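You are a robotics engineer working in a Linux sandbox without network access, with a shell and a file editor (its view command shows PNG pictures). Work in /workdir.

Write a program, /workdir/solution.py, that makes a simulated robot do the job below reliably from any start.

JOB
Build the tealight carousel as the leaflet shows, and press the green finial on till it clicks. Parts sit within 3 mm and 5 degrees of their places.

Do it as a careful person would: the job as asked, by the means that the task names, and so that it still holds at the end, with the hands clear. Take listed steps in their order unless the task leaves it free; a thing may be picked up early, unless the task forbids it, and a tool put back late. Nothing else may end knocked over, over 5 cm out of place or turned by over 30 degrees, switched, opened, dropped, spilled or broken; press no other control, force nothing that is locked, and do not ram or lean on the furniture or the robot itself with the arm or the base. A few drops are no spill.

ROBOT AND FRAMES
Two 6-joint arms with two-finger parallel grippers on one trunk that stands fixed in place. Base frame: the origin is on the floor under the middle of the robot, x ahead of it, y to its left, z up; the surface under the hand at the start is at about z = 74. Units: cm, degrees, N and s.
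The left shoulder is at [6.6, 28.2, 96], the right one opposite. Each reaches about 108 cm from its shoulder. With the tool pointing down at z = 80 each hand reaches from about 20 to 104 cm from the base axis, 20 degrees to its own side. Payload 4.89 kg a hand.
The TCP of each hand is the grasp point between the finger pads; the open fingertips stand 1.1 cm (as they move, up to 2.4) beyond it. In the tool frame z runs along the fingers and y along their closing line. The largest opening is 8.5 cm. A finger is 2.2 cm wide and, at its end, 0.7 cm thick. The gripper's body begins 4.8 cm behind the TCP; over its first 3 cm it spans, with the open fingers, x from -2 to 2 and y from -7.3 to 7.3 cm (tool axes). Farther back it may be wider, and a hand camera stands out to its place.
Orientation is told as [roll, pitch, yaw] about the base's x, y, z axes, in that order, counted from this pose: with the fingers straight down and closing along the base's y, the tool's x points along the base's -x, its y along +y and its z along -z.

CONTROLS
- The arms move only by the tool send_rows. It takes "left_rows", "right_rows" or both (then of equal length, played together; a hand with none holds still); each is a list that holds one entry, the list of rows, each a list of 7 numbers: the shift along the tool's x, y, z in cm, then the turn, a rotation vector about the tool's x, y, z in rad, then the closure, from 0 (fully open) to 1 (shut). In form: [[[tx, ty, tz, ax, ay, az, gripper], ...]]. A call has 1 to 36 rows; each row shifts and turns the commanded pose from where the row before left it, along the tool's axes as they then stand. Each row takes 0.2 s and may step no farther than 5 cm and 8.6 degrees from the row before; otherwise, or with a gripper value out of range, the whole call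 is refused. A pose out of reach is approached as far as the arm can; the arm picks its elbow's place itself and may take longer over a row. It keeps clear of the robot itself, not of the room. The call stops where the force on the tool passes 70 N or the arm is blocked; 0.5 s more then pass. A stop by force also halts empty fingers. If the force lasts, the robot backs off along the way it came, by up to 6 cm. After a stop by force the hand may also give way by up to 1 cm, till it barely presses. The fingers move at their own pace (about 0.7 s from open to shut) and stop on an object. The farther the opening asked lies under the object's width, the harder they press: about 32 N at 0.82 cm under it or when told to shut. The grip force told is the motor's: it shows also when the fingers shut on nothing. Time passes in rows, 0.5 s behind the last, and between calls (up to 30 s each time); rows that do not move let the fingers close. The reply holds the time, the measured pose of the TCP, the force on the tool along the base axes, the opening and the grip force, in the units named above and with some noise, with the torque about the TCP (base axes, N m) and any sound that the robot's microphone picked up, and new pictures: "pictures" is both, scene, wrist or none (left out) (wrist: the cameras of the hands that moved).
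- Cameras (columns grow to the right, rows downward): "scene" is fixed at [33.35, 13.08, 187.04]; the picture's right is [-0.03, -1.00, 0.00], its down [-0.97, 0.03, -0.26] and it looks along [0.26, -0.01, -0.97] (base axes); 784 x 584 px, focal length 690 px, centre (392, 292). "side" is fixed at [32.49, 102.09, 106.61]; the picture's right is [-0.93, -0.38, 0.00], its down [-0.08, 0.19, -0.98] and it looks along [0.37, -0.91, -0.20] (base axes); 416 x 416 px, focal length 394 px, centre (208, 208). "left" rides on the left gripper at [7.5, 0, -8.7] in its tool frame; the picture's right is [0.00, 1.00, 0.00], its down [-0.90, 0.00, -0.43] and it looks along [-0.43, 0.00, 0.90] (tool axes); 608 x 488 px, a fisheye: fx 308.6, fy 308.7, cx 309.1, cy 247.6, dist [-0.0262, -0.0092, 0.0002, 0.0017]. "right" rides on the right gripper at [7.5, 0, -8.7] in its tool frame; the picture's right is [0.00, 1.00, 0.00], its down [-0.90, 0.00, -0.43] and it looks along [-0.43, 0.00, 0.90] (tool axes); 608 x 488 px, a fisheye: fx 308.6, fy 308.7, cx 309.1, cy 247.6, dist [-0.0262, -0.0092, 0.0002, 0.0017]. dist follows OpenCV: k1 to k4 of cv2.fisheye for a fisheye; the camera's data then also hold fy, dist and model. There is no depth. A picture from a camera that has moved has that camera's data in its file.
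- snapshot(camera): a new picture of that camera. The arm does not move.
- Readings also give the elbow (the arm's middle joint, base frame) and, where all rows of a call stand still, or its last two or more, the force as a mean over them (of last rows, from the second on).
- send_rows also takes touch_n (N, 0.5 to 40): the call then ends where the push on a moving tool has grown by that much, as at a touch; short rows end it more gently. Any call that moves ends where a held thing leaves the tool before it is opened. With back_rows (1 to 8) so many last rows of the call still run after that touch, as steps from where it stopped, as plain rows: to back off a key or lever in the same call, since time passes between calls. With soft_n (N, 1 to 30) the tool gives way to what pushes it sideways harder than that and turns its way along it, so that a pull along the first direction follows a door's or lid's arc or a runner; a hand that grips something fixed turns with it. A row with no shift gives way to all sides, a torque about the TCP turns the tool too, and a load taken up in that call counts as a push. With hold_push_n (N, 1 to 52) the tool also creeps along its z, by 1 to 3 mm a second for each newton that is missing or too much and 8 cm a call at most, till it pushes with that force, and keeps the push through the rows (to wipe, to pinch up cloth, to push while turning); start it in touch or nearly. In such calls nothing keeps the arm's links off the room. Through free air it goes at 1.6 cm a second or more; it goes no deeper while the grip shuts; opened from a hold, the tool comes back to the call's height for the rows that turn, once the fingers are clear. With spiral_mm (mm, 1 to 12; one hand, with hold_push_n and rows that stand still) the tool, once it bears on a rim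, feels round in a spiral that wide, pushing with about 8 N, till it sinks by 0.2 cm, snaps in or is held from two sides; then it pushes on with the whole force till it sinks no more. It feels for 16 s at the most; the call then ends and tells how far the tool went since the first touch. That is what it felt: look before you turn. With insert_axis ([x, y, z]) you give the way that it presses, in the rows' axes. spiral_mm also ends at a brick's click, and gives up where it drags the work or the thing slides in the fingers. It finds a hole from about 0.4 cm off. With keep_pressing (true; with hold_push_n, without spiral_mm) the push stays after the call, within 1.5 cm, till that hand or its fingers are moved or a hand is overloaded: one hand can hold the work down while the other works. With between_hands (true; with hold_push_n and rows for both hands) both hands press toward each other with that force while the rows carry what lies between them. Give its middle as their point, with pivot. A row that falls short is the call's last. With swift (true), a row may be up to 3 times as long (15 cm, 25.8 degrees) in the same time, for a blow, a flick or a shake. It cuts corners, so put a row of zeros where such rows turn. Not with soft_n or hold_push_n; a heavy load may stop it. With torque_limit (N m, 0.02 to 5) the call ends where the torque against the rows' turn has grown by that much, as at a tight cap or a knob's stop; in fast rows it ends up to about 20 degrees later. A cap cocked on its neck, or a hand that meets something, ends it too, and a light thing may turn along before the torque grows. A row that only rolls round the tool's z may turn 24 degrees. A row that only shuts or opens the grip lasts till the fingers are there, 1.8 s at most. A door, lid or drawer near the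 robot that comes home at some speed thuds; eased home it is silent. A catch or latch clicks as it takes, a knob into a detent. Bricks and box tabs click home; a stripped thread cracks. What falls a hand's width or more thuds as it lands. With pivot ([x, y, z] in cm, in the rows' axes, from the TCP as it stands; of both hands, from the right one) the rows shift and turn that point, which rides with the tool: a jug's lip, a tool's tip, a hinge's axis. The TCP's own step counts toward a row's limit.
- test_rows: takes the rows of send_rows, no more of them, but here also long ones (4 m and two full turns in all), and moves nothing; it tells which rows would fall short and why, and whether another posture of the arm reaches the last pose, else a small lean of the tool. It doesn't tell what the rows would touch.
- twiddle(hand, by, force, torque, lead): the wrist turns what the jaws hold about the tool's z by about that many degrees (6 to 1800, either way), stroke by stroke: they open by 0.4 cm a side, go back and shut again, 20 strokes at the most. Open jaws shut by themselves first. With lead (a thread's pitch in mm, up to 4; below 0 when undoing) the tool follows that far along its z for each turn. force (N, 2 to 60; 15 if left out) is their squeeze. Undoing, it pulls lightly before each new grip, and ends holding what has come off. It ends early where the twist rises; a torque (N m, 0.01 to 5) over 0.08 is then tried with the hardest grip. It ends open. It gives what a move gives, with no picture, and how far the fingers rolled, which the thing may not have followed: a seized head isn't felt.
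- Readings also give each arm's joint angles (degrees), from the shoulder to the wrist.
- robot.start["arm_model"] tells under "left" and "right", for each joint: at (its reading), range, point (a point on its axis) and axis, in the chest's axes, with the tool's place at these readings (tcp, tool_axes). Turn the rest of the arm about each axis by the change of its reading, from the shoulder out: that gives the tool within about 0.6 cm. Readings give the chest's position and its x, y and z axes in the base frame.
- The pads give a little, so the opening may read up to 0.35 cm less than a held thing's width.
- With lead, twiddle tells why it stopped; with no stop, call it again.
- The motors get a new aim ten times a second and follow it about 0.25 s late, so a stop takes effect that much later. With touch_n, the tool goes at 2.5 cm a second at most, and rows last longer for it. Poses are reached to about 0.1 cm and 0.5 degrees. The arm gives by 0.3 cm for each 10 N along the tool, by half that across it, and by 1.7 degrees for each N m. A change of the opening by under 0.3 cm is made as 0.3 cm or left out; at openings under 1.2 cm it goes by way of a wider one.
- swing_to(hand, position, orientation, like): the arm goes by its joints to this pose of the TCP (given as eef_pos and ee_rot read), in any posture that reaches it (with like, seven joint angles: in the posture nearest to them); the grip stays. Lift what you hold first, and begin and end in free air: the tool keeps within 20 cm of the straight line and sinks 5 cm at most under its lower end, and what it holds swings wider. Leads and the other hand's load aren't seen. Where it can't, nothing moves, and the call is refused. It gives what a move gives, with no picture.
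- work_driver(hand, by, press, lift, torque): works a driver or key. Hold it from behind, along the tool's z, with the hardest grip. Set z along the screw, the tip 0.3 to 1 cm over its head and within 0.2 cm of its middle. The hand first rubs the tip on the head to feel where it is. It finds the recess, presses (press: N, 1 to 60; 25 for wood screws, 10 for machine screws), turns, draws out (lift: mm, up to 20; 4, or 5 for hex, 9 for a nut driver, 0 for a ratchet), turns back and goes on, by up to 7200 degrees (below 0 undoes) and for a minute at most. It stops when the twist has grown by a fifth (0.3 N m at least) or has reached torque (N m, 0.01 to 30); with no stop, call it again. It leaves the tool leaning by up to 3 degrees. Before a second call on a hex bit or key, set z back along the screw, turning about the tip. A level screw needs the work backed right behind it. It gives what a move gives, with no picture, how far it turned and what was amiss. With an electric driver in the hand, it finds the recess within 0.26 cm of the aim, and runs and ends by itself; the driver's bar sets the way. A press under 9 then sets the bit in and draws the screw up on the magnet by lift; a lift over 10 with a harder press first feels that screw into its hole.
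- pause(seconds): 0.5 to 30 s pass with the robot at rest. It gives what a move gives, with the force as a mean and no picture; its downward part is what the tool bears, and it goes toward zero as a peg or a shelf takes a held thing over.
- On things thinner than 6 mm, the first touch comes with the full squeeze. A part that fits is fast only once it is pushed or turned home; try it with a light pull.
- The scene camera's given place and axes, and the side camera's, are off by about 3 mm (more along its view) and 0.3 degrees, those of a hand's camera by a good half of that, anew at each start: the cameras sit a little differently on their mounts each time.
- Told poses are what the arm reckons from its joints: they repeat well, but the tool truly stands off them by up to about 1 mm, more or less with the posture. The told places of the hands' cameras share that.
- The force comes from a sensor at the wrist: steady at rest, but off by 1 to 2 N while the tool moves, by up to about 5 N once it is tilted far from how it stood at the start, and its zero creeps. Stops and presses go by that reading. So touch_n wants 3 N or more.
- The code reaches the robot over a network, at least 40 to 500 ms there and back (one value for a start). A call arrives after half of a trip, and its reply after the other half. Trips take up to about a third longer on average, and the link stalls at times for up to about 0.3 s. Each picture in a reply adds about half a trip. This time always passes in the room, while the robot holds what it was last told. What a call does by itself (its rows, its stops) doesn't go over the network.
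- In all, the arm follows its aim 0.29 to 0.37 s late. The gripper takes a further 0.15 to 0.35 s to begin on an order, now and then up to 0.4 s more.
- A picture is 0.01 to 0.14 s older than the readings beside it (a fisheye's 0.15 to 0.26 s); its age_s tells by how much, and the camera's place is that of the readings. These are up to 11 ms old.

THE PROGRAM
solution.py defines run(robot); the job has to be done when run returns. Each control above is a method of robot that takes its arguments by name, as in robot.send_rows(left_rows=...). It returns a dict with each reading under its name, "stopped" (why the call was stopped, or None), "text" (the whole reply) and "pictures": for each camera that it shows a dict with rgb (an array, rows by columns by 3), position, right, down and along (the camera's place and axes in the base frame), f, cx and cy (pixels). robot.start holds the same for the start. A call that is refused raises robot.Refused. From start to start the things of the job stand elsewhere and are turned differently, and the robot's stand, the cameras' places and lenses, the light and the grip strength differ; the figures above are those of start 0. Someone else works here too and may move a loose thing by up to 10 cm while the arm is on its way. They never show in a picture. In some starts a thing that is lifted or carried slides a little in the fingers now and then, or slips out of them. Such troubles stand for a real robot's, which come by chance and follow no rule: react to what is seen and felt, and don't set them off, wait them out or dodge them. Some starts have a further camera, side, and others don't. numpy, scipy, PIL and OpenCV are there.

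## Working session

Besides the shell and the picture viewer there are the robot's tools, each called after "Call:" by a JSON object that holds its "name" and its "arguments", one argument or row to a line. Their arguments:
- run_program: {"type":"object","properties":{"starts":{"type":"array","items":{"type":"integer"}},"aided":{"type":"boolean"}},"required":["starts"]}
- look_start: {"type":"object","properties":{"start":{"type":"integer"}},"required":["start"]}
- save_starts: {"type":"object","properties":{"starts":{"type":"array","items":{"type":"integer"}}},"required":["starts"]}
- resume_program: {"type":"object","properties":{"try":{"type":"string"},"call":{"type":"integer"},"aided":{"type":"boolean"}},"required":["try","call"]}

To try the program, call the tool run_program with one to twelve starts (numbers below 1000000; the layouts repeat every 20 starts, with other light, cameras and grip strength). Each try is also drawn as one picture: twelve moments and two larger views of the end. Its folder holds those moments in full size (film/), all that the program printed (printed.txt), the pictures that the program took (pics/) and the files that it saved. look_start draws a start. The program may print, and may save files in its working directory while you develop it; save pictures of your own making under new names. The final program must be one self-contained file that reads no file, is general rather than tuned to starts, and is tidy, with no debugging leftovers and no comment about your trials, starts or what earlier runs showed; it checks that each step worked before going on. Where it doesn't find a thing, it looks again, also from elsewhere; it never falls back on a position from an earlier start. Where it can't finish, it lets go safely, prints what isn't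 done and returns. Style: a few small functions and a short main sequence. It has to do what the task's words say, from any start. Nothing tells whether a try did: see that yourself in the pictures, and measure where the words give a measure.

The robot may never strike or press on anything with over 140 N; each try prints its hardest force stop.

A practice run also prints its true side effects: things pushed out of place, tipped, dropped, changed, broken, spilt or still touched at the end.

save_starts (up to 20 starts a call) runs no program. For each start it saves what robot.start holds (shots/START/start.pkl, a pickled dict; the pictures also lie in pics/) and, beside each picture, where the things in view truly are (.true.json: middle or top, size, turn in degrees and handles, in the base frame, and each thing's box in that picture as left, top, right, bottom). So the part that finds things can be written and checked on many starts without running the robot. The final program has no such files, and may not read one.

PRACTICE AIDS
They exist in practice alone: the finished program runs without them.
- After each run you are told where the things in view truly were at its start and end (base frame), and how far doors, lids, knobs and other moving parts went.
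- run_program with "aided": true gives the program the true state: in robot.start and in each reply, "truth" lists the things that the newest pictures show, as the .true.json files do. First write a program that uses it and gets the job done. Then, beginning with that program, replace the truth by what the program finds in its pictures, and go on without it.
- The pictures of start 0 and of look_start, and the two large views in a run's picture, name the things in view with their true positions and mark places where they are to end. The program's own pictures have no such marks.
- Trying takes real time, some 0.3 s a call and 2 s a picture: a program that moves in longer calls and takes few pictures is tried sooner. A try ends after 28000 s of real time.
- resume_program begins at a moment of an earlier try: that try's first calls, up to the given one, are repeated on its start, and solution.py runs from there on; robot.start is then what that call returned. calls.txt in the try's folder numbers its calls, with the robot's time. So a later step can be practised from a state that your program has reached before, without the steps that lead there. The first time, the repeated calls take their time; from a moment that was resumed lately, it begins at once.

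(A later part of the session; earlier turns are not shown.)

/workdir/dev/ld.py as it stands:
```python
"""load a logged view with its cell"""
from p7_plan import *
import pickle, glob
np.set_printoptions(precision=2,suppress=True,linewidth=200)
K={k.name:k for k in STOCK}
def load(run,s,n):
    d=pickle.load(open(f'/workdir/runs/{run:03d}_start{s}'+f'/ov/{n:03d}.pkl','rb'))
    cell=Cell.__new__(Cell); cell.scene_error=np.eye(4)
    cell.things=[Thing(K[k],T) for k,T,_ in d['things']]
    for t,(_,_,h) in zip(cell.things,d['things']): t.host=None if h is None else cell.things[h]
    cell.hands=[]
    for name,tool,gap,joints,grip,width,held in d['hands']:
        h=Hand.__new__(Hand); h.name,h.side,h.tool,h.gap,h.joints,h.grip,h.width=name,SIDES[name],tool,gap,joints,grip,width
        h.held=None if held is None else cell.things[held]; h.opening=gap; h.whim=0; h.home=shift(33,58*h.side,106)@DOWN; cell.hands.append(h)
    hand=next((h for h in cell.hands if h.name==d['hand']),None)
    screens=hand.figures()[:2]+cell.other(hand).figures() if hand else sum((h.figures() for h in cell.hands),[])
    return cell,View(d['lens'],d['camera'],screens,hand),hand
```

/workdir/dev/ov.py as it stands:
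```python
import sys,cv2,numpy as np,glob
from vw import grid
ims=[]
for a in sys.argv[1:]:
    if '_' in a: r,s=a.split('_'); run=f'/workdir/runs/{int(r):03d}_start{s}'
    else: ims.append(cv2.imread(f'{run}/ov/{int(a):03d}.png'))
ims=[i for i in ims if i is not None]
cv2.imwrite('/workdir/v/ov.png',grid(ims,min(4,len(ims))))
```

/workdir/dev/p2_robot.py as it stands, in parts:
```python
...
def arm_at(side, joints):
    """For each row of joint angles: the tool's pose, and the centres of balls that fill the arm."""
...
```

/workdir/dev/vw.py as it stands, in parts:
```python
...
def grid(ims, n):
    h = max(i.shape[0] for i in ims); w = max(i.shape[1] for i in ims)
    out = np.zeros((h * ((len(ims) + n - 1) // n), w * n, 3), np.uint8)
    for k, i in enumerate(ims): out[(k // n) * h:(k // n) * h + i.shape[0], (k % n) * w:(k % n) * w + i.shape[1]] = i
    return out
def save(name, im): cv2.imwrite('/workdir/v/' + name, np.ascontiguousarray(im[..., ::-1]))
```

Call:
{"name": "run_program", "arguments": {
  "starts": [0,1,2,3,4,5]
}}

```text
start 0: the program ran to its end; ended at 990 s after 428 calls; force stops 1, the hardest at 75 N; side effects: none; picture: runs/009_start0/film.png
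truly, at the start (base frame, cm): carousel base middle [63.8, 7.8, 76.0], turned -86.0 degrees; tealight middle [40.6, 22.2, 75.1], turned -24.0 degrees; tealight middle [68.1, 24.7, 75.1], turned 98.0 degrees; tealight middle [80.8, 14.9, 75.1], turned 24.0 degrees; tealight middle [47.6, 10.2, 75.1], turned 122.0 degrees; green mast middle [59.7, 36.8, 80.3], turned 74.0 degrees; brass spindle middle [60.2, 23.4, 77.5], turned -126.0 degrees; red hub middle [37.9, 13.5, 75.3], turned -176.0 degrees; wooden vane middle [55.9, -9.3, 75.1], turned 3.0 degrees; wooden vane middle [83.3, -6.9, 75.1], turned -20.0 degrees; wooden vane middle [84.3, -19.7, 75.1], turned -119.0 degrees; wooden vane middle [35.5, -2.3, 75.1], turned -13.0 degrees; wooden vane middle [46.1, -20.5, 75.1], turned -114.0 degrees; wooden vane middle [48.6, -32.6, 75.1], turned 111.0 degrees; green finial middle [52.1, -17.1, 74.9], turned -34.0 degrees; vane holder middle [65.5, -19.1, 75.4], turned -87.0 degrees
truly, at the end (base frame, cm): carousel base middle [63.8, 7.8, 76.0], turned -86.0 degrees; tealight middle [68.1, 12.8, 76.9], turned -23.0 degrees; tealight middle [58.8, 12.2, 76.9], turned 90.0 degrees; tealight middle [59.4, 2.8, 76.9], turned 6.0 degrees; tealight middle [68.7, 3.4, 76.9], turned 126.0 degrees; green mast middle [63.8, 7.8, 81.5], turned 52.0 degrees; brass spindle middle [63.8, 7.8, 89.0], turned -143.0 degrees; red hub middle [63.8, 7.8, 90.0], turned -176.0 degrees; wooden vane middle [66.6, 13.6, 91.0], turned 64.0 degrees; wooden vane middle [60.2, 13.2, 91.0], turned 124.0 degrees; wooden vane middle [60.9, 2.0, 91.0], turned -116.0 degrees; wooden vane middle [57.3, 7.4, 91.0], turned -176.0 degrees; wooden vane middle [67.4, 2.5, 91.0], turned -56.0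 degrees; wooden vane middle [70.2, 8.3, 91.0], turned 4.0 degrees; green finial middle [63.8, 7.8, 93.2], turned -72.0 degrees; pink tablet middle [31.9, -57.0, 79.0], turned -90.0 degrees
the tealight is not where it was
the vane slipped out of the right hand
the right hand was stopped: stopped in row 2 (right hand): the force on the tool passed its limit at 75 N (the readings are from after the stop); the commanded pose is now the measured one
the vane sits badly in the fingers

start 1: the program ran to its end; ended at 850 s after 354 calls; force stops 0; side effects: none; picture: runs/009_start1/film.png
truly, at the start (base frame, cm): carousel base middle [84.0, -1.9, 76.0], turned 9.0 degrees; tealight middle [62.7, 9.1, 75.1], turned 62.0 degrees; tealight middle [67.1, 40.1, 75.1], turned 164.0 degrees; tealight middle [52.2, 18.9, 75.1], turned -83.0 degrees; tealight middle [64.7, 28.4, 75.1], turned -17.0 degrees; green mast middle [73.0, 23.7, 80.3], turned 94.0 degrees; brass spindle middle [68.1, 5.0, 77.5], turned 107.0 degrees; red hub middle [66.8, -1.5, 75.3], turned -85.0 degrees; wooden vane middle [73.4, -40.1, 75.1], turned -109.0 degrees; wooden vane middle [73.0, -17.6, 76.5], turned 0.0 degrees; wooden vane middle [47.1, 2.1, 75.1], turned 5.0 degrees; wooden vane middle [55.0, -32.8, 75.1], turned -110.0 degrees; wooden vane middle [55.3, -11.6, 75.1], turned 90.0 degrees; wooden vane middle [77.1, -26.3, 75.1], turned 170.0 degrees; green finial middle [84.7, -35.0, 74.9], turned 52.0 degrees; vane holder middle [67.2, -24.5, 75.4], turned -90.0 degrees
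truly, at the end (base frame, cm): carousel base middle [84.0, -1.9, 76.0], turned 9.0 degrees; tealight middle [78.6, 1.9, 76.9], turned 56.0 degrees; tealight middle [89.3, -5.8, 76.9], turned 178.0 degrees; tealight middle [80.1, -7.2, 76.9], turned -104.0 degrees; tealight middle [87.9, 3.4, 76.9], turned -20.0 degrees; green mast middle [84.0, -1.9, 81.5], turned -54.0 degrees; brass spindle middle [84.0, -1.9, 89.0], turned 77.0 degrees; red hub middle [84.0, -1.9, 90.0], turned -85.0 degrees; wooden vane middle [78.8, -5.7, 91.0], turned -145.0 degrees; wooden vane middle [78.2, 0.8, 91.0], turned 155.0 degrees; wooden vane middle [89.3, 1.8, 91.0], turned 35.0 degrees; wooden vane middle [84.6, -8.3, 91.0], turned -85.0 degrees; wooden vane middle [83.4, 4.5, 91.0], turned 95.0 degrees; wooden vane middle [89.9, -4.6, 91.0], turned -25.0 degrees; green finial middle [84.0, -2.0, 93.1], turned 143.0 degrees; pink tablet middle [36.9, -62.0, 79.0], turned -90.0 degrees

start 2: the program ran to its end; ended at 1054 s after 467 calls; force stops 0; side effects: carousel finial on the floor; picture: runs/009_start2/film.png
truly, at the start (base frame, cm): carousel base middle [49.5, 5.5, 76.0], turned -8.0 degrees; tealight middle [66.5, 30.5, 75.1], turned -3.0 degrees; tealight middle [72.1, 40.5, 75.1], turned 14.0 degrees; tealight middle [56.0, 28.4, 75.1], turned 145.0 degrees; tealight middle [68.5, 7.3, 75.1], turned -13.0 degrees; green mast middle [66.0, 22.8, 80.3], turned 108.0 degrees; brass spindle middle [78.5, 0.3, 77.5], turned -114.0 degrees; red hub middle [91.3, -15.1, 75.3], turned 136.0 degrees; wooden vane middle [86.7, -25.1, 75.1], turned -19.0 degrees; wooden vane middle [53.8, -20.1, 75.1], turned -35.0 degrees; wooden vane middle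 [80.7, 12.0, 75.1], turned 94.0 degrees; wooden vane middle [72.6, -18.7, 76.5], turned 4.0 degrees; wooden vane middle [90.8, -2.1, 75.1], turned -52.0 degrees; wooden vane middle [55.6, -34.7, 75.1], turned -61.0 degrees; green finial middle [34.9, -0.5, 74.9], turned -177.0 degrees; mast holder middle [66.9, 20.2, 75.3], turned -72.0 degrees
truly, at the end (base frame, cm): carousel base middle [49.5, 5.5, 76.0], turned -8.0 degrees; tealight middle [53.5, 0.3, 76.9], turned -28.0 degrees; tealight middle [44.2, 1.5, 76.9], turned -23.0 degrees; tealight middle [45.5, 10.8, 76.9], turned 123.0 degrees; tealight middle [54.7, 9.6, 76.9], turned -19.0 degrees; green mast middle [49.5, 5.5, 81.5], turned 87.0 degrees; brass spindle middle [49.5, 5.5, 89.0], turned -124.0 degrees; red hub middle [49.5, 5.5, 90.0], turned 172.0 degrees; wooden vane middle [45.5, 0.3, 91.0], turned -128.0 degrees; wooden vane middle [53.4, 10.6, 91.0], turned 52.0 degrees; wooden vane middle [43.1, 6.3, 91.0], turned 172.0 degrees; wooden vane middle [55.8, 4.6, 91.0], turned -8.0 degrees; wooden vane middle [47.0, 11.4, 91.0], turned 112.0 degrees; wooden vane middle [51.9, -0.5, 91.0], turned -68.0 degrees; green finial middle [28.5, 2.8, 0.9], turned -104.0 degrees; white dish middle [62.4, -57.0, 75.1], turned -90.0 degrees
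the right hand does not reach its goal
the left hand did not get hold of the finial
the left hand did not get hold of the finial
the left hand did not get hold of the finial
the left hand has no free way
the left hand has no free way
no loose finial is in sight

start 3: the program ran to its end; ended at 962 s after 413 calls; force stops 0; side effects: carousel vane is still touched; carousel vane is still touched; carousel vane is still touched; carousel vane is still touched; carousel finial is still touched; picture: runs/009_start3/film.png
truly, at the start (base frame, cm): carousel base middle [71.5, 13.0, 76.0], turned -95.0 degrees; tealight middle [63.0, 45.1, 75.1], turned -126.0 degrees; tealight middle [58.1, 37.3, 75.1], turned -110.0 degrees; tealight middle [71.2, 49.6, 75.1], turned 177.0 degrees; tealight middle [45.0, 45.8, 75.1], turned 133.0 degrees; green mast middle [67.2, 34.3, 80.3], turned 92.0 degrees; brass spindle middle [56.9, 18.9, 77.5], turned -99.0 degrees; red hub middle [53.6, -14.3, 75.3], turned 46.0 degrees; wooden vane middle [79.2, -4.5, 75.1], turned -76.0 degrees; wooden vane middle [65.8, -28.7, 76.3], turned -25.0 degrees; wooden vane middle [81.8, -34.3, 75.1], turned 78.0 degrees; wooden vane middle [88.6, -8.5, 75.1], turned 23.0 degrees; wooden vane middle [48.9, 4.0, 75.1], turned 72.0 degrees; wooden vane middle [61.9, -6.6, 75.1], turned -107.0 degrees; green finial middle [55.7, 26.4, 74.9], turned -34.0 degrees; vane holder middle [67.2, -14.5, 75.4], turned -90.0 degrees
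truly, at the end (base frame, cm): carousel base middle [71.5, 13.0, 76.0], turned -95.0 degrees; tealight middle [76.5, 17.3, 76.9], turned -160.0 degrees; tealight middle [67.2, 18.1, 76.9], turned -131.0 degrees; tealight middle [66.4, 8.7, 76.9], turned 144.0 degrees; tealight middle [75.7, 7.9, 76.9], turned 100.0 degrees; green mast middle [80.0, 12.1, 76.9], turned -78.0 degrees; brass spindle middle [34.2, -58.0, 100.5], turned 88.0 degrees; red hub middle [33.9, -58.0, 101.4], turned -91.0 degrees; wooden vane middle [33.7, -51.6, 102.5], turned 89.0 degrees; wooden vane middle [33.6, -64.5, 102.3], turned -90.0 degrees; wooden vane middle [39.0, -61.3, 103.9], turned -31.0 degrees; wooden vane middle [28.2, -61.1, 101.0], turned -151.0 degrees; wooden vane middle [39.1, -54.9, 104.0], turned 30.0 degrees; wooden vane middle [28.3, -54.8, 101.1], turned 149.0 degrees; green finial middle [33.2, -58.1, 104.4], turned 31.0 degrees; pink tablet middle [36.9, -52.0, 79.0], turned -90.0 degrees

start 4: the program ran to its end; ended at 795 s after 385 calls; force stops 0; side effects: none; picture: runs/009_start4/film.png
truly, at the start (base frame, cm): carousel base middle [66.1, 15.7, 76.0], turned -77.0 degrees; tealight middle [80.6, 33.1, 75.1], turned -101.0 degrees; tealight middle [62.1, 38.6, 75.1], turned -15.0 degrees; tealight middle [48.1, 36.5, 75.1], turned 26.0 degrees; tealight middle [74.3, 44.7, 75.1], turned -170.0 degrees; green mast middle [74.0, 38.2, 80.3], turned 91.0 degrees; brass spindle middle [63.9, 32.8, 77.5], turned -45.0 degrees; red hub middle [41.0, 4.0, 75.3], turned -88.0 degrees; wooden vane middle [51.4, 6.4, 75.1], turned -100.0 degrees; wooden vane middle [55.0, -20.7, 75.1], turned -93.0 degrees; wooden vane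 middle [73.0, -12.2, 76.5], turned 0.0 degrees; wooden vane middle [91.3, 12.7, 75.1], turned 39.0 degrees; wooden vane middle [76.5, -37.4, 75.1], turned -48.0 degrees; wooden vane middle [61.0, -36.6, 75.1], turned -107.0 degrees; green finial middle [74.7, -22.7, 74.9], turned -103.0 degrees; mast holder middle [74.1, 35.4, 75.3], turned -89.0 degrees
truly, at the end (base frame, cm): carousel base middle [66.1, 15.7, 76.0], turned -77.0 degrees; tealight middle [69.6, 21.2, 76.9], turned -116.0 degrees; tealight middle [60.4, 19.2, 76.9], turned -33.0 degrees; tealight middle [62.6, 10.1, 76.9], turned -4.0 degrees; tealight middle [71.7, 12.3, 76.9], turned 162.0 degrees; green mast middle [66.1, 15.7, 81.5], turned 71.0 degrees; brass spindle middle [66.1, 15.7, 89.0], turned -63.0 degrees; red hub middle [66.1, 15.7, 90.0], turned -76.0 degrees; wooden vane middle [67.7, 9.4, 91.0], turned -76.0 degrees; wooden vane middle [70.8, 20.2, 91.0], turned 44.0 degrees; wooden vane middle [72.3, 13.9, 91.0], turned -16.0 degrees; wooden vane middle [59.9, 17.5, 91.0], turned 164.0 degrees; wooden vane middle [64.6, 22.0, 91.0], turned 104.0 degrees; wooden vane middle [61.5, 11.2, 91.0], turned -136.0 degrees; green finial middle [66.1, 15.7, 93.1], turned -38.0 degrees; pink tablet middle [36.9, -52.0, 79.0], turned -90.0 degrees
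the right hand has no free way
the finial is not where it was

start 5: the program ran to its end; ended at 729 s after 361 calls; force stops 0; side effects: none; picture: runs/009_start5/film.png
truly, at the start (base frame, cm): carousel base middle [66.3, 2.5, 76.0], turned -93.0 degrees; tealight middle [55.8, 25.6, 75.1], turned -104.0 degrees; tealight middle [73.0, 27.3, 75.1], turned 41.0 degrees; tealight middle [49.4, 20.1, 75.1], turned 69.0 degrees; tealight middle [42.1, 33.2, 75.1], turned -153.0 degrees; green mast middle [65.8, 29.2, 80.3], turned 92.0 degrees; brass spindle middle [88.0, 5.8, 77.5], turned -123.0 degrees; red hub middle [88.8, -0.7, 75.3], turned -164.0 degrees; wooden vane middle [46.8, 11.0, 75.1], turned 137.0 degrees; wooden vane middle [47.6, 0.0, 75.1], turned 141.0 degrees; wooden vane middle [82.6, -43.0, 75.1], turned -17.0 degrees; wooden vane middle [40.6, -11.5, 75.1], turned -142.0 degrees; wooden vane middle [55.8, -19.6, 75.1], turned 55.0 degrees; wooden vane middle [87.8, -19.3, 75.1], turned 58.0 degrees; green finial middle [76.1, -11.9, 74.9], turned 157.0 degrees; vane holder middle [67.2, -24.5, 75.4], turned -90.0 degrees
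truly, at the end (base frame, cm): carousel base middle [66.3, 2.5, 76.0], turned -93.0 degrees; tealight middle [61.8, 7.4, 76.9], turned -110.0 degrees; tealight middle [70.8, -2.3, 76.9], turned 38.0 degrees; tealight middle [71.1, 7.0, 76.9], turned 70.0 degrees; tealight middle [61.5, -1.9, 76.9], turned 172.0 degrees; green mast middle [66.3, 2.5, 81.5], turned 72.0 degrees; brass spindle middle [66.3, 2.5, 89.0], turned -127.0 degrees; red hub middle [66.3, 2.6, 90.0], turned 179.0 degrees; wooden vane middle [63.2, 8.2, 91.0], turned 119.0 degrees; wooden vane middle [69.4, -3.1, 91.0], turned -61.0 degrees; wooden vane middle [82.6, -43.0, 75.1], turned -17.0 degrees; wooden vane middle [72.7, 2.5, 91.0], turned -1.0 degrees; wooden vane middle [62.9, -3.0, 91.0], turned -121.0 degrees; wooden vane middle [69.6, 8.1, 91.0], turned 59.0 degrees; green finial middle [76.1, -11.9, 74.9], turned 157.0 degrees; vane holder middle [67.2, -24.5, 75.4], turned -90.0 degrees
the tealight slipped out of the left hand
the hub slipped out of the left hand
the vane cannot be reached
the vane cannot be reached
the vane cannot be reached
the vane cannot be reached
the vane cannot be reached
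the vane cannot be reached
```

```bash
cd /workdir/runs; for s in 0 1 3 4; do echo "== $s"; sed -n '/install finial/,$p' 009_start$s/log.txt | cut -c1-330; done
```

```text
== 0
237 install finial 0 t=892.7
238 locate finial 0.96 (50.77 -16.06 74.97) yaw 150.0 tilt 89.9
239 pick 6.4 right w 1.78 final False tilt 0 in-part 90 at [ 51. -16.  75.]
240 measure finial 0.99 (50.74 -16.14 74.93) yaw 172.0 tilt 90.0 d [-0.03 -0.07 -0.04]
241 taken right t=919.3 gap 1.8 f 27.8 F [-0.2, -0.3, -0.4] err 0.04 0.00 0.05 | 0.4 0.3 -0.3
242 handover 1.7 left w 1.78 final True tilt 45 in-part 0 at [42. -1. 81.]
243 held finial 0.97 d -0.03 0.00 -0.02 | -0.0 1.6 0.2
244 held finial 0.88 d -0.00 -0.01 0.00 | 0.0 -0.9 0.2
245 taken left t=945.0 gap 1.8 f 25.8 F [-1.4, -1.7, -2.0] err -0.05 -0.00 -0.11 | 0.0 -0.0 0.2
246 held finial 0.87 d 0.10 -0.00 -0.04 | -0.3 -0.3 0.0
247 measure base 0.94 (63.76 7.87 74.13) yaw 3.5 tilt 0.1 d [-0.05  0.02  0.01]
248 measure hub 0.96 (63.72 7.92 88.88) yaw 3.8 tilt 0.5 d [ 0.01  0.06 -0.03]
249 held finial 0.90 d 0.03 0.00 -0.04 | 0.1 -0.3 -0.0
250 measure base 0.92 (63.74 7.85 74.14) yaw 3.6 tilt 0.1 d [-0.02 -0.02  0.01]
251 measure hub 0.88 (63.72 7.89 88.85) yaw 3.1 tilt 0.3 d [ 0.02  0.   -0.04]
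252 in left t=974.6 gap 1.8 f 25.1 F [0.1, 0.4, 1.1] STOP row 5 (left hand): touch a  0.01 0.04 0.28 | 0.2 -0.2 -0.2
253 press left t=978.5 gap 1.8 f 25.6 F [-1.3, -0.4, 45.8]  0.20 0.22 -0.25 | 0.8 -0.7 -0.2 clock: 978.5
left_eef_pos: [63.99, 7.63, 94.92]
left_ee_rot: [0.6, 0.2, -71.7]
left_force: [-1.3, -0.4, 45.8]
left_mean force: [-1.21, -0.24, 37.34]
left_wrist_torque: [0.12, 0.3, 0.02]
left_finger_gap: 1.8
left_finger_force: 25.6
left_joint angles: [19.3, 27.6, 0.0, 84.4, 112.3, 90.5, -52.4]
left_elbow: [24.32, 34.79, 133.7]
right_eef_pos: [33.13, -57.94, 106.23]
right_ee_rot: [-0.3, 0.0, 0.1]
right_force: [-0.4, 0.1, 0.0]
right_mean force: [-0.47, 0.09, -0.12]
right_wrist_torque: [0.0, -0.05, -0.02]
right_finger_gap: 2.49
right_finger_force: 0.1
right_joint angles: [-55.2, -28.9, 0.0, 123.1, 94.4, 90.2, -55.3]
right_elbow: [-5.2, -24.69, 133.2]
left joints allow a turn about the tool's z of: [120.0, -220.0]
chest position: [-0.09, -0.01, 96.0]
chest axes: [[1.0, 0.0, 0.001], [0.0, 1.0, 0.0001], [-0.001, -0.0001, 1.0]]
heard: snap
stops so far: 1, the hardest at 75 N
254 measure finial 0.87 (63.77 7.86 91.75) yaw -68.7 tilt 1.0 d [ 0.07 -0.01  0.29]
255 seated 0.03 0.04 0.29 | -0.9 -0.0 2.8
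== 1
197 install finial 0 t=764.8
198 locate finial 0.96 (83.77 -36.32 74.91) yaw -119.2 tilt 89.8
199 pick 7.5 right w 1.78 final False tilt 0 in-part 90 at [ 84. -36.  75.]
200 measure finial 0.99 (83.73 -36.30 74.96) yaw -118.6 tilt 89.8 d [-0.04  0.02  0.05]
201 taken right t=779.6 gap 1.81 f 18.0 F [0.7, 0.2, 0.3] err -0.03 0.04 0.04 | -0.4 0.0 0.0
202 handover 2.8 left w 1.78 final True tilt 41 in-part 10 at [58. 19. 81.]
203 held finial 0.97 d 0.06 -0.00 -0.10 | 0.0 2.4 -0.1
204 held finial 0.88 d -0.07 -0.02 0.14 | -0.0 -2.6 -0.1
205 taken left t=801.9 gap 1.81 f 19.7 F [-1.1, -0.8, -1.6] err -0.04 -0.02 0.05 | -0.1 -0.2 0.3
206 held finial 0.98 d -0.06 -0.00 0.05 | -0.1 1.9 0.0
207 measure base 0.89 (84.05 -1.80 74.07) yaw 9.0 tilt 0.2 d [-0.06  0.11 -0.02]
208 measure hub 0.94 (84.03 -1.84 88.80) yaw 37.1 tilt 0.3 d [ 0.01  0.01 -0.02]
209 held finial 0.96 d 0.19 -0.00 -0.22 | 0.1 -1.3 -0.0
210 measure base 0.89 (84.04 -1.80 74.04) yaw 9.0 tilt 0.2 d [-0.01  0.   -0.03]
211 measure hub 0.84 (84.03 -1.84 88.77) yaw 35.4 tilt 0.3 d [-0. -0.  0.]
212 in left t=832.2 gap 1.76 f 19.8 F [0.4, -0.4, 0.7] STOP row 6 (left hand): touch a  -0.02 -0.02 0.29 | -0.1 0.2 -0.0
213 press left t=836.1 gap 1.76 f 19.2 F [-2.9, -0.2, 44.8]  -0.65 -0.22 -0.13 | -0.4 1.3 -0.1 clock: 836.1
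left_eef_pos: [84.3, -1.95, 94.94]
left_ee_rot: [0.6, 10.6, 174.0]
left_force: [-2.9, -0.2, 44.8]
left_mean force: [-2.5, -0.11, 35.25]
left_wrist_torque: [0.1, 0.13, 0.04]
left_finger_gap: 1.76
left_finger_force: 19.2
left_joint angles: [21.3, 57.2, 0.0, 36.1, 103.6, 92.2, -164.9]
left_elbow: [39.02, 28.4, 118.99]
right_eef_pos: [32.72, -57.89, 106.19]
right_ee_rot: [-0.2, -0.5, 0.1]
right_force: [0.2, 0.7, 0.2]
right_mean force: [0.24, 0.63, 0.02]
right_wrist_torque: [-0.1, 0.04, -0.03]
right_finger_gap: 2.48
right_finger_force: 0.0
right_joint angles: [-56.2, -29.8, 0.0, 123.6, 94.1, 89.8, -56.3]
right_elbow: [-5.2, -24.01, 132.89]
left joints allow a turn about the tool's z of: [10.0, -340.0]
chest position: [-0.11, 0.01, 96.01]
chest axes: [[1.0, 0.0, 0.0013], [0.0, 1.0, 0.0], [-0.0013, 0.0, 1.0]]
heard: snap
214 measure finial 0.91 (84.07 -1.87 91.58) yaw 143.3 tilt 1.5 d [ 0.07 -0.06  0.21]
215 seated -0.05 0.01 0.21 | 0.2 -1.4 -0.7
== 3
239 install finial 0 t=877.7
240 locate finial 0.96 (54.30 27.37 74.84) yaw -32.1 tilt 90.2
241 pick 7.9 left w 1.78 final False tilt 15 in-part 105 at [54. 27. 75.]
242 measure finial 0.99 (54.26 27.36 74.80) yaw -34.1 tilt 90.2 d [-0.04 -0.01 -0.03]
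243 taken left t=892.3 gap 1.79 f 32.4 F [0.2, 1.0, 0.8] err -0.00 0.02 0.01 | -0.1 -0.0 -0.2
244 handover 1.9 right w 1.78 final True tilt 48 in-part 10 at [ 50. -19.  81.]
245 held finial 0.97 d 0.00 -0.00 0.03 | 0.0 1.8 -0.0
246 held finial 0.91 d 0.07 -0.02 -0.12 | -0.0 -2.6 0.3
247 taken right t=911.8 gap 1.76 f 34.0 F [-0.5, -0.2, 0.9] err 0.01 0.00 0.02 | 0.1 -0.3 0.2
248 held finial 0.93 d -0.07 -0.00 -0.05 | 0.2 1.4 0.0
249 measure base 0.92 (71.49 13.06 73.94) yaw 84.7 tilt 0.1 d [ 0.01  0.03 -0.  ]
250 measure hub 0.90 (71.50 13.04 88.70) yaw 83.4 tilt 0.8 d [ 0.09 -0.06  0.05]
251 held finial 0.98 d 0.15 -0.00 -0.16 | -0.2 -0.8 -0.0
252 measure base 0.96 (71.50 13.07 73.95) yaw 84.8 tilt 0.1 d [0.01 0.01 0.01]
253 measure hub 0.91 (71.50 13.04 88.70) yaw 82.7 tilt 0.6 d [-0.01 -0.01 -0.01]
254 in right t=944.5 gap 1.76 f 33.8 F [-0.2, -0.3, 1.7] STOP row 5 (right hand): touch   -0.10 -0.02 0.42 | -0.1 0.3 0.1
255 press right t=948.4 gap 1.76 f 34.2 F [0.1, -2.6, 44.7]  -0.89 0.25 -0.47 | 0.3 1.9 0.1 clock: 948.4
left_eef_pos: [32.89, 58.01, 105.91]
left_ee_rot: [-0.3, -0.2, -0.1]
left_force: [0.4, 0.0, -0.2]
left_mean force: [0.33, 0.1, 0.09]
left_wrist_torque: [-0.02, 0.07, -0.01]
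left_finger_gap: 2.52
left_finger_force: 0.1
left_joint angles: [-56.2, -29.1, 0.0, 123.5, 94.3, 89.7, -56.3]
left_elbow: [-4.92, 24.39, 133.09]
right_eef_pos: [71.98, 13.2, 94.49]
right_ee_rot: [-0.5, 11.7, 174.8]
right_force: [0.1, -2.6, 44.7]
right_mean force: [-0.4, -1.9, 34.95]
right_wrist_torque: [-0.13, -0.18, 0.03]
right_finger_gap: 1.76
right_finger_force: 34.2
right_joint angles: [32.8, 50.8, 0.0, 48.5, 108.8, 96.8, -142.5]
right_elbow: [33.3, -23.49, 122.81]
right joints allow a turn about the tool's z of: [310.0, -30.0]
chest position: [-0.09, -0.02, 95.99]
chest axes: [[1.0, 0.0, 0.0011], [0.0, 1.0, 0.0002], [-0.0011, -0.0002, 1.0]]
heard: snap
256 measure finial 0.68 (71.35 13.06 91.02) yaw -155.6 tilt 2.0 d [-0.1  -0.06 -0.28]
257 seated 0.11 -0.06 -0.28 | -2.3 0.3 -0.4
== 4
208 install finial 0 t=700.2
209 locate finial 0.94 (75.12 -21.09 74.89) yaw 20.9 tilt 90.0
210 pick 6.3 right w 1.78 final False tilt 0 in-part 90 at [ 75. -21.  75.]
211 measure finial 0.00 (75.12 -21.09 74.89) yaw 20.9 tilt 90.0 d [ 0. -0. -0.]
212 TROUBLE left t=705.2 gap 1.48 f 0.0 F [-0.5, 0.4, 0.4] at [ 33.  58. 106.] right t=714.5 gap 3.2 f 0.0 F [-0.4, 0.3, 0.0] at [ 75. -21.  81.] the finial is not where it was  
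213 install finial 0 t=714.5
214 locate finial 0.06 (74.41 -16.50 74.89) yaw 50.2 tilt 90.0
215 tumbled finial 0.96 (75.37 -13.41 74.78) yaw -68.7 tilt 89.8
216 pick 7.2 right w 1.78 final False tilt 0 in-part 90 at [ 75. -13.  75.]
217 measure finial 0.91 (75.36 -13.49 74.81) yaw -37.6 tilt 89.9 d [-0.02 -0.09  0.03]
218 taken right t=734.0 gap 1.68 f 21.9 F [-0.3, -0.1, 0.4] err 0.10 0.11 -0.06 | 0.1 0.1 0.1
219 handover 1.7 left w 1.78 final True tilt 45 in-part 0 at [42. -1. 81.]
220 held finial 0.69 d -0.00 -0.00 -0.10 | -0.0 0.6 -0.4
221 held finial 0.76 d -0.02 -0.01 0.04 | -0.0 -0.5 -0.2
222 taken left t=757.4 gap 1.8 f 26.4 F [0.6, -3.0, -0.7] err 0.02 -0.04 -0.11 | -0.1 -0.1 0.3
223 held finial 0.86 d -0.01 0.00 0.08 | -0.2 1.0 -0.0
224 measure base 0.89 (66.02 15.71 73.99) yaw 12.9 tilt 0.3 d [-0.09  0.06 -0.  ]
225 measure hub 0.95 (66.08 15.71 88.69) yaw 42.0 tilt 0.4 d [ 0.08 -0.04 -0.06]
226 held finial 0.86 d -0.04 -0.00 0.04 | -0.2 0.6 0.0
227 measure base 0.91 (66.01 15.69 74.00) yaw 12.8 tilt 0.3 d [-0.01 -0.02  0.02]
228 measure hub 0.82 (66.07 15.68 88.69) yaw 43.4 tilt 0.3 d [ 0.01 -0.01 -0.01]
229 in left t=781.6 gap 1.8 f 26.0 F [0.0, 0.0, 1.7] STOP row 4 (left hand): touch a  -0.02 -0.03 0.23 | 0.0 0.3 0.0
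230 press left t=785.2 gap 1.76 f 25.9 F [-2.1, 0.6, 44.4]  -0.23 -0.31 -0.36 | -0.8 0.4 0.0 clock: 785.2
left_eef_pos: [66.29, 15.66, 94.85]
left_ee_rot: [-0.7, -2.7, -2.1]
left_force: [-2.1, 0.6, 44.4]
left_mean force: [-1.72, 0.49, 37.03]
left_wrist_torque: [0.09, 0.22, 0.02]
left_finger_gap: 1.76
left_finger_force: 25.9
left_joint angles: [11.7, 24.5, 0.0, 89.9, 117.2, 89.7, 9.6]
left_elbow: [23.11, 37.71, 134.7]
right_eef_pos: [32.93, -58.07, 105.84]
right_ee_rot: [0.1, 0.2, 0.1]
right_force: [-0.6, -0.2, 0.3]
right_mean force: [-0.45, 0.09, 0.15]
right_wrist_torque: [0.05, -0.07, 0.0]
right_finger_gap: 2.48
right_finger_force: 0.1
right_joint angles: [-55.8, -28.9, 0.0, 123.5, 94.4, 90.2, -55.9]
right_elbow: [-5.01, -24.6, 133.2]
left joints allow a turn about the tool's z of: [180.0, -160.0]
chest position: [-0.09, -0.04, 96.0]
chest axes: [[1.0, 0.0, 0.001], [0.0, 1.0, 0.0002], [-0.001, -0.0002, 1.0]]
heard: snap
231 measure finial 0.86 (66.05 15.68 91.44) yaw 118.3 tilt 0.9 d [ 0.02 -0.02  0.15]
232 seated -0.00 0.01 0.15 | 0.8 -0.8 0.4
```

```bash
cd /workdir/runs; echo "== 0"; grep -B5 -A3 TROUBLE 009_start0/log.txt | cut -c1-230; echo "== 2"; grep -m1 -B4 -A2 TROUBLE 009_start2/log.txt | cut -c1-230;  sed -n '/install finial/,$p' 009_start2/log.txt | cut -c1-200 | head -40
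```

```text
== 0
15 seated -0.06 0.04 0.09 | -0.9 -0.1 1.2
16 install tealight 1 t=55.8
17 locate tealight 0.93 (68.09 24.68 74.15) yaw -2.5 tilt 1.2
18 pick 0.7 left w 3.8 final True tilt 1 in-part 0 at [68. 25. 74.]
19 measure tealight 0.00 (68.09 24.68 74.15) yaw -2.5 tilt 1.2 d [0. 0. 0.]
20 TROUBLE left t=63.7 gap 5.16 f 0.0 F [-0.2, -0.4, 0.3] at [68. 25. 82.] right t=8.6 gap 8.53 f 0.1 F [-0.3, 0.0, -0.2] at [ 33. -58. 106.] the tealight is not where it was  
21 install tealight 1 t=63.7
22 locate tealight 0.89 (80.83 14.92 74.13) yaw -3.5 tilt 1.1
23 pick 0.8 left w 3.8 final True tilt 1 in-part 0 at [81. 15. 74.]
--
97 install vane 0 t=297.7
98 locate vane 0.86 (51.41 -9.28 74.49) yaw 2.8 tilt 89.7
99 pick 4.9 right w 0.2 final False tilt 30 in-part 119 at [51. -9. 74.]
100 measure vane 0.92 (51.39 -9.41 74.47) yaw 2.6 tilt 89.9 d [-0.01 -0.14 -0.02]
101 taken right t=322.2 gap 0.23 f 26.1 F [0.0, 0.5, 1.1] err -0.03 -0.10 -0.04 | -0.2 0.1 -0.0
102 TROUBLE left t=310.4 gap 8.53 f 0.1 F [0.2, -0.3, -0.1] at [ 33.  58. 106.] right t=324.2 gap 0.0 f 25.9 F [-0.5, -0.4, -1.0] STOP row 7 (right hand): the he at [ 59. -10.  81.] the vane slipped out of the right hand  
103 install vane 0 t=324.2
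104 locate vane 0.84 (79.12 -5.26 74.42) yaw -19.7 tilt 89.8
105 pick 5.2 right w 0.2 final False tilt 36 in-part 116 at [79. -5. 74.]
106 measure vane 0.89 (79.11 -5.26 74.40) yaw -19.8 tilt 90.3 d [-0.01 -0.01 -0.02]
107 TROUBLE left t=310.4 gap 8.53 f 0.1 F [0.2, -0.3, -0.1] at [ 33.  58. 106.] right t=336.3 gap 1.59 f 0.0 F [-0.4, -1.3, 1.6] STOP row 2 (right hand): the fo at [ 86. -10.  83.] the right hand was stopped: stopped in row 2 (rig
108 install vane 0 t=336.3
109 locate vane 0.80 (31.14 -1.12 74.44) yaw -13.8 tilt 90.1
110 pick 5.4 right w 0.2 final False tilt 30 in-part 119 at [31. -1. 74.]
--
122 measure hub 0.96 (63.72 7.85 88.89) yaw 3.9 tilt 0.1 d [ 0.02 -0.02  0.01]
123 in left t=397.1 gap 0.81 f 31.7 F [-0.5, 0.1, 1.0] STOP row 4 (left hand): touch a  0.07 0.06 2.53 | -0.2 0.1 -0.2
124 held vane 0.73 d -0.05 -0.05 0.06 | -0.5 0.8 -0.3
125 measure base 0.91 (63.76 7.84 74.15) yaw 3.7 tilt 0.2 d [ 0.04 -0.04  0.  ]
126 measure hub 0.98 (63.76 7.84 88.90) yaw 4.1 tilt 0.0 d [0.   0.03 0.01]
127 TROUBLE left t=403.0 gap 0.81 f 31.6 F [-0.1, 0.4, -0.1] at [68.  1. 99.] right t=381.8 gap 1.39 f 0.1 F [-0.2, -0.3, -0.7] at [ 33. -58. 106.] the vane sits badly in the fingers  
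128 down left t=411.8 gap 0.81 f 31.9 F [1.7, 0.0, -1.5] STOP row 10 (left hand): touch  
129 install vane 0 t=415.2
130 locate vane 0.93 (48.17 -16.37 74.48) yaw -114.5 tilt 89.8
== 2
186 measure vane 0.95 (38.04 -20.35 74.44) yaw 68.0 tilt 89.6 d [-0.02 -0.06  0.01]
187 taken left t=674.9 gap 0.25 f 28.5 F [-0.1, 0.6, 0.5] err 0.01 0.01 0.03 | 0.2 -0.0 0.1
188 handover 2.0 right w 0.78 final True tilt 60 in-part 0 at [ 47. -20.  94.]
189 held vane 0.82 d -1.17 -0.03 1.49 | 0.5 50.2 1.1
190 TROUBLE left t=684.6 gap 0.25 f 28.1 F [1.2, 1.5, -1.5] at [ 39. -18.  96.] right t=635.8 gap 1.4 f 0.1 F [1.6, 1.2, -0.9] at [ 33. -58. 106.] the right hand does not reach its goal  
191 down left t=691.5 gap 0.25 f 28.1 F [0.9, 0.4, -0.7] 
192 install vane 5 t=695.3
219 install finial 0 t=795.7
220 locate finial 0.96 (36.60 -0.37 74.87) yaw -165.6 tilt 90.1
221 pick 7.7 left w 1.78 final True tilt 60 in-part 30 at [37. -0. 75.]
222 measure finial 0.98 (36.62 -0.41 74.88) yaw 24.2 tilt 90.0 d [ 0.02 -0.02  0.02]
223 missed left t=808.3 gap 0.92 f 0.0 F [1.5, 0.0, -0.6] 
224 TROUBLE left t=811.4 gap 3.11 f 0.1 F [1.6, -0.4, -1.0] at [26. -1. 81.] right t=754.3 gap 1.4 f 0.1 F [0.5, 0.7, -0.4] at [ 33. -58. 106.] the left hand did not get hold of the finial  
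225 install finial 0 t=811.4
226 locate finial 0.95 (36.61 -0.35 74.88) yaw 0.6 tilt 89.9
227 pick 7.7 left w 1.78 final True tilt 60 in-part 30 at [37. -0. 75.]
228 measure finial 0.98 (36.60 -0.37 74.88) yaw -0.1 tilt 89.8 d [-0.01 -0.02  0.01]
229 missed left t=823.1 gap 0.81 f 0.1 F [1.2, -0.6, -0.3] 
230 TROUBLE left t=826.2 gap 3.19 f 0.2 F [1.9, -0.5, -1.0] at [25. -1. 81.] right t=754.3 gap 1.4 f 0.1 F [0.5, 0.7, -0.4] at [ 33. -58. 106.] the left hand did not get hold of the finial  
231 install finial 0 t=826.2
232 locate finial 0.95 (36.59 -0.37 74.87) yaw 1.4 tilt 89.8
233 pick 7.7 left w 1.78 final True tilt 60 in-part 30 at [37. -0. 75.]
234 measure finial 0.99 (36.64 -0.35 74.86) yaw -1.4 tilt 89.8 d [ 0.05 -0.   -0.01]
235 missed left t=839.8 gap 0.92 f 0.0 F [1.6, -0.8, -0.4] 
236 TROUBLE left t=843.1 gap 3.11 f 0.0 F [1.6, -0.1, -0.6] at [25. -1. 81.] right t=754.3 gap 1.4 f 0.1 F [0.5, 0.7, -0.4] at [ 33. -58. 106.] the left hand did not get hold of the finial  
237 install finial 0 t=843.1
238 locate finial 0.96 (36.62 -0.37 74.86) yaw -4.5 tilt 89.7
239 pick 8.8 left w 1.78 final False tilt 15 in-part 75 at [37. -0. 75.]
240 measure finial 0.97 (36.59 -0.37 74.91) yaw -3.1 tilt 89.7 d [-0.03  0.    0.05]
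241 taken left t=861.5 gap 1.79 f 26.7 F [0.7, -0.3, -0.1] err -0.03 0.01 0.02 | -0.1 -0.0 -0.3
242 handover 2.5 right w 1.78 final True tilt 38 in-part 0 at [ 58. -20.  94.]
243 TROUBLE left t=863.7 gap 1.79 f 26.0 F [0.6, -0.4, -0.8] at [36. -0. 81.] right t=754.3 gap 1.4 f 0.1 F [0.5, 0.7, -0.4] at [ 33. -58. 106.] the left hand has no free way  
244 TROUBLE left t=863.7 gap 1.79 f 26.0 F [0.6, -0.4, -0.8] at [36. -0. 81.] right t=754.3 gap 1.4 f 0.1 F [0.5, 0.7, -0.4] at [ 33. -58. 106.] the left hand has no free way  
245 down left t=870.0 gap 1.79 f 26.6 F [6.7, -1.5, -1.2] STOP row 6 (left hand): touch a 
246 install finial 0 t=874.1
247 locate finial -0.03 (18.92 9.08 74.89) yaw 34.0 tilt 90.0
248 tumbled finial 0.01 (8.97 14.80 80.44) yaw 84.0 tilt 105.0
249 moved []
250 survey {'fin': 0}
251 moved []
252 survey {'fin': 0}
253 TROUBLE left t=1047.8 gap 8.51 f 0.2 F [0.1, -0.9, -0.9] at [ 33.  58. 106.] right t=1054.3 gap 8.48 f 0.0 F [0.6, -0.5, -0.7] at [ 88. -40.  90.] no loose finial is in sight  
```

```bash
cd /workdir/dev; python ov.py 9_0 117 120 124 106 9_2 186 189 222 240; python - <<'E'
from ld import *
for r,s,n in ((9,0,106),(9,2,222),(9,2,240),(9,2,247)):
    c,v,h=load(r,s,n)
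    print(n,h.name,h.tool[:3,3],h.tool[:3,2],h.tool[:3,0],h.joints); print(arm_at(h.side,h.joints)[1][0][[11,20,24,25,28,29,32]].round(0).tolist())
E
grep -v measure.base ../runs/009_start0/log.txt | sed -n '/^109 /,/^124 /p' | cut -c1-150
```

```text
106 right [ 86.75 -10.29  81.63] [-0.15  0.51 -0.85] [-0.97  0.08  0.23] [ 4.  64.  42.5 98.6 58.6 10.3]
[[44.0, -40.0, 115.0], [82.0, -37.0, 103.0], [81.0, -23.0, 103.0], [78.0, -24.0, 104.0], [91.0, -23.0, 102.0], [91.0, -24.0, 104.0], [89.0, -19.0, 95.0]]
222 left [29.26 -1.14 78.65] [ 0.85  0.05 -0.53] [0.53 0.02 0.85] [  68.9   44.9  130.1  201.   144.  -121.7]
[[18.0, 14.0, 126.0], [18.0, 11.0, 87.0], [6.0, 6.0, 87.0], [5.0, 8.0, 86.0], [9.0, -2.0, 91.0], [7.0, -2.0, 93.0], [16.0, -2.0, 87.0]]
240 left [35.29 -0.41 81.21] [ 0.25  0.01 -0.97] [-0.97 -0.05 -0.25] [ 45.5  21.1 125.6 156.6 100.9  47.4]
[[17.0, 32.0, 136.0], [32.0, 16.0, 103.0], [22.0, 6.0, 103.0], [21.0, 8.0, 102.0], [29.0, -1.0, 105.0], [29.0, -1.0, 107.0], [31.0, -1.0, 97.0]]
247 left [17.37  6.88 95.19] [-0.01  0.01 -1.  ] [-1.    0.    0.01] [ 50.7 -14.2 131.1 116.5  89.9  50.5]
[[0.0, 51.0, 137.0], [22.0, 23.0, 119.0], [11.0, 15.0, 119.0], [10.0, 16.0, 119.0], [18.0, 7.0, 119.0], [18.0, 7.0, 122.0], [17.0, 7.0, 111.0]]
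109 locate vane 0.80 (31.14 -1.12 74.44) yaw -13.8 tilt 90.1
110 pick 5.4 right w 0.2 final False tilt 30 in-part 119 at [31. -1. 74.]
111 measure vane 0.87 (31.15 -1.13 74.44) yaw -13.5 tilt 90.2 d [0.01 0.02 0.  ]
112 taken right t=354.6 gap 0.23 f 25.9 F [0.3, 0.3, 0.6] err -0.09 -0.01 -0.08 | 0.2 0.1 -0.3
113 handover 1.4 left w 0.78 final True tilt 58 in-part 10 at [38. 20. 85.]
114 held vane 0.92 d 0.06 -0.01 0.11 | 0.3 -0.2 0.0
115 held vane 0.79 d 0.00 -0.00 -0.16 | 0.0 -0.1 0.2
116 taken left t=371.3 gap 0.81 f 32.1 F [-0.9, -2.6, -3.1] err 0.01 0.01 -0.03 | -0.4 0.1 -0.1
117 held vane 0.78 d -0.01 -0.03 -0.13 | -0.1 -1.1 -0.2
119 measure hub 0.98 (63.75 7.84 88.90) yaw 3.9 tilt 0.1 d [ 0.09  0.04 -0.01]
120 held vane 0.75 d 0.24 0.05 -0.48 | 0.0 -0.5 0.1
122 measure hub 0.96 (63.72 7.85 88.89) yaw 3.9 tilt 0.1 d [ 0.02 -0.02  0.01]
123 in left t=397.1 gap 0.81 f 31.7 F [-0.5, 0.1, 1.0] STOP row 4 (left hand): touch a  0.07 0.06 2.53 | -0.2 0.1 -0.2
124 held vane 0.73 d -0.05 -0.05 0.06 | -0.5 0.8 -0.3
```

View /workdir/v/ov.png

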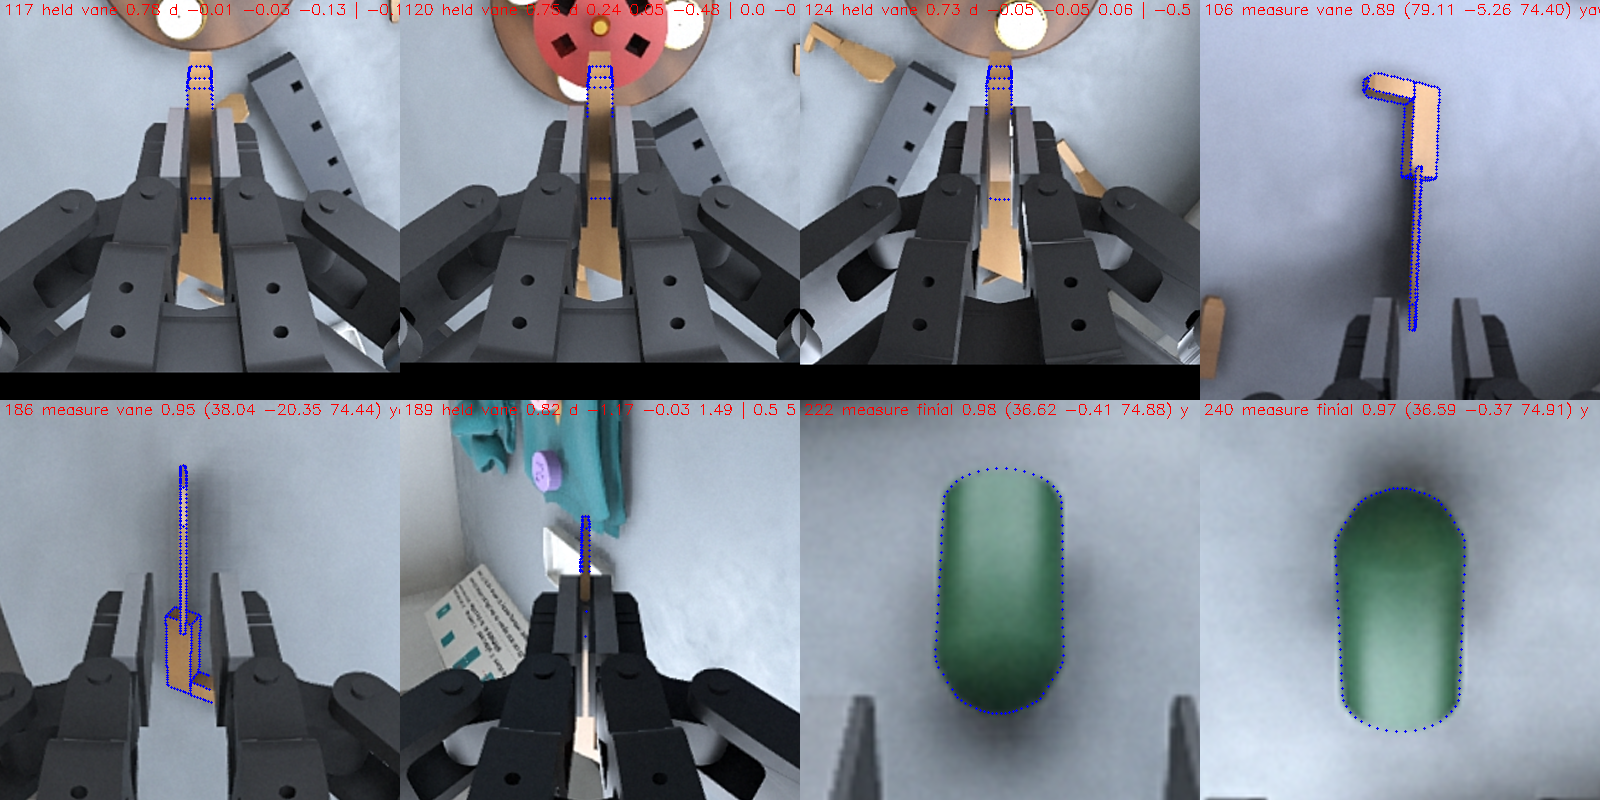

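```bash
cd /workdir/dev; python - <<'E'
from ld import *
import vw
ims=[cv2.resize(cv2.imread('../start0/pics/000_side.png')[...,::-1],(608,608))[:488]]
for r,s,n in ((9,0,104),(9,0,106),(9,2,220),(9,2,248),(9,0,109)):
    c,v,h=load(r,s,n); ims.append(v.lens['rgb']); print(v.eye,v.camera[:3,2])
vw.save('a.png',vw.grid(ims,3))
E
ls ../runs/009_start0/film
```

```text
[ 76.86 -10.5   94.55] [ 0.37  0.22 -0.9 ]
[ 80.77 -13.96  90.37] [ 0.28  0.43 -0.86]
[35.21 -0.41 95.92] [-0.1   0.   -0.99]
[17.34 -0.49 97.95] [ 0.    0.43 -0.9 ]
[28.89  0.6  95.66] [ 0.36 -0.22 -0.91]
00_0s.png
01_39s.png
02_77s.png
03_138s.png
04_215s.png
05_315s.png
06_403s.png
07_464s.png
08_543s.png
09_679s.png
10_810s.png
11_990s.png
```

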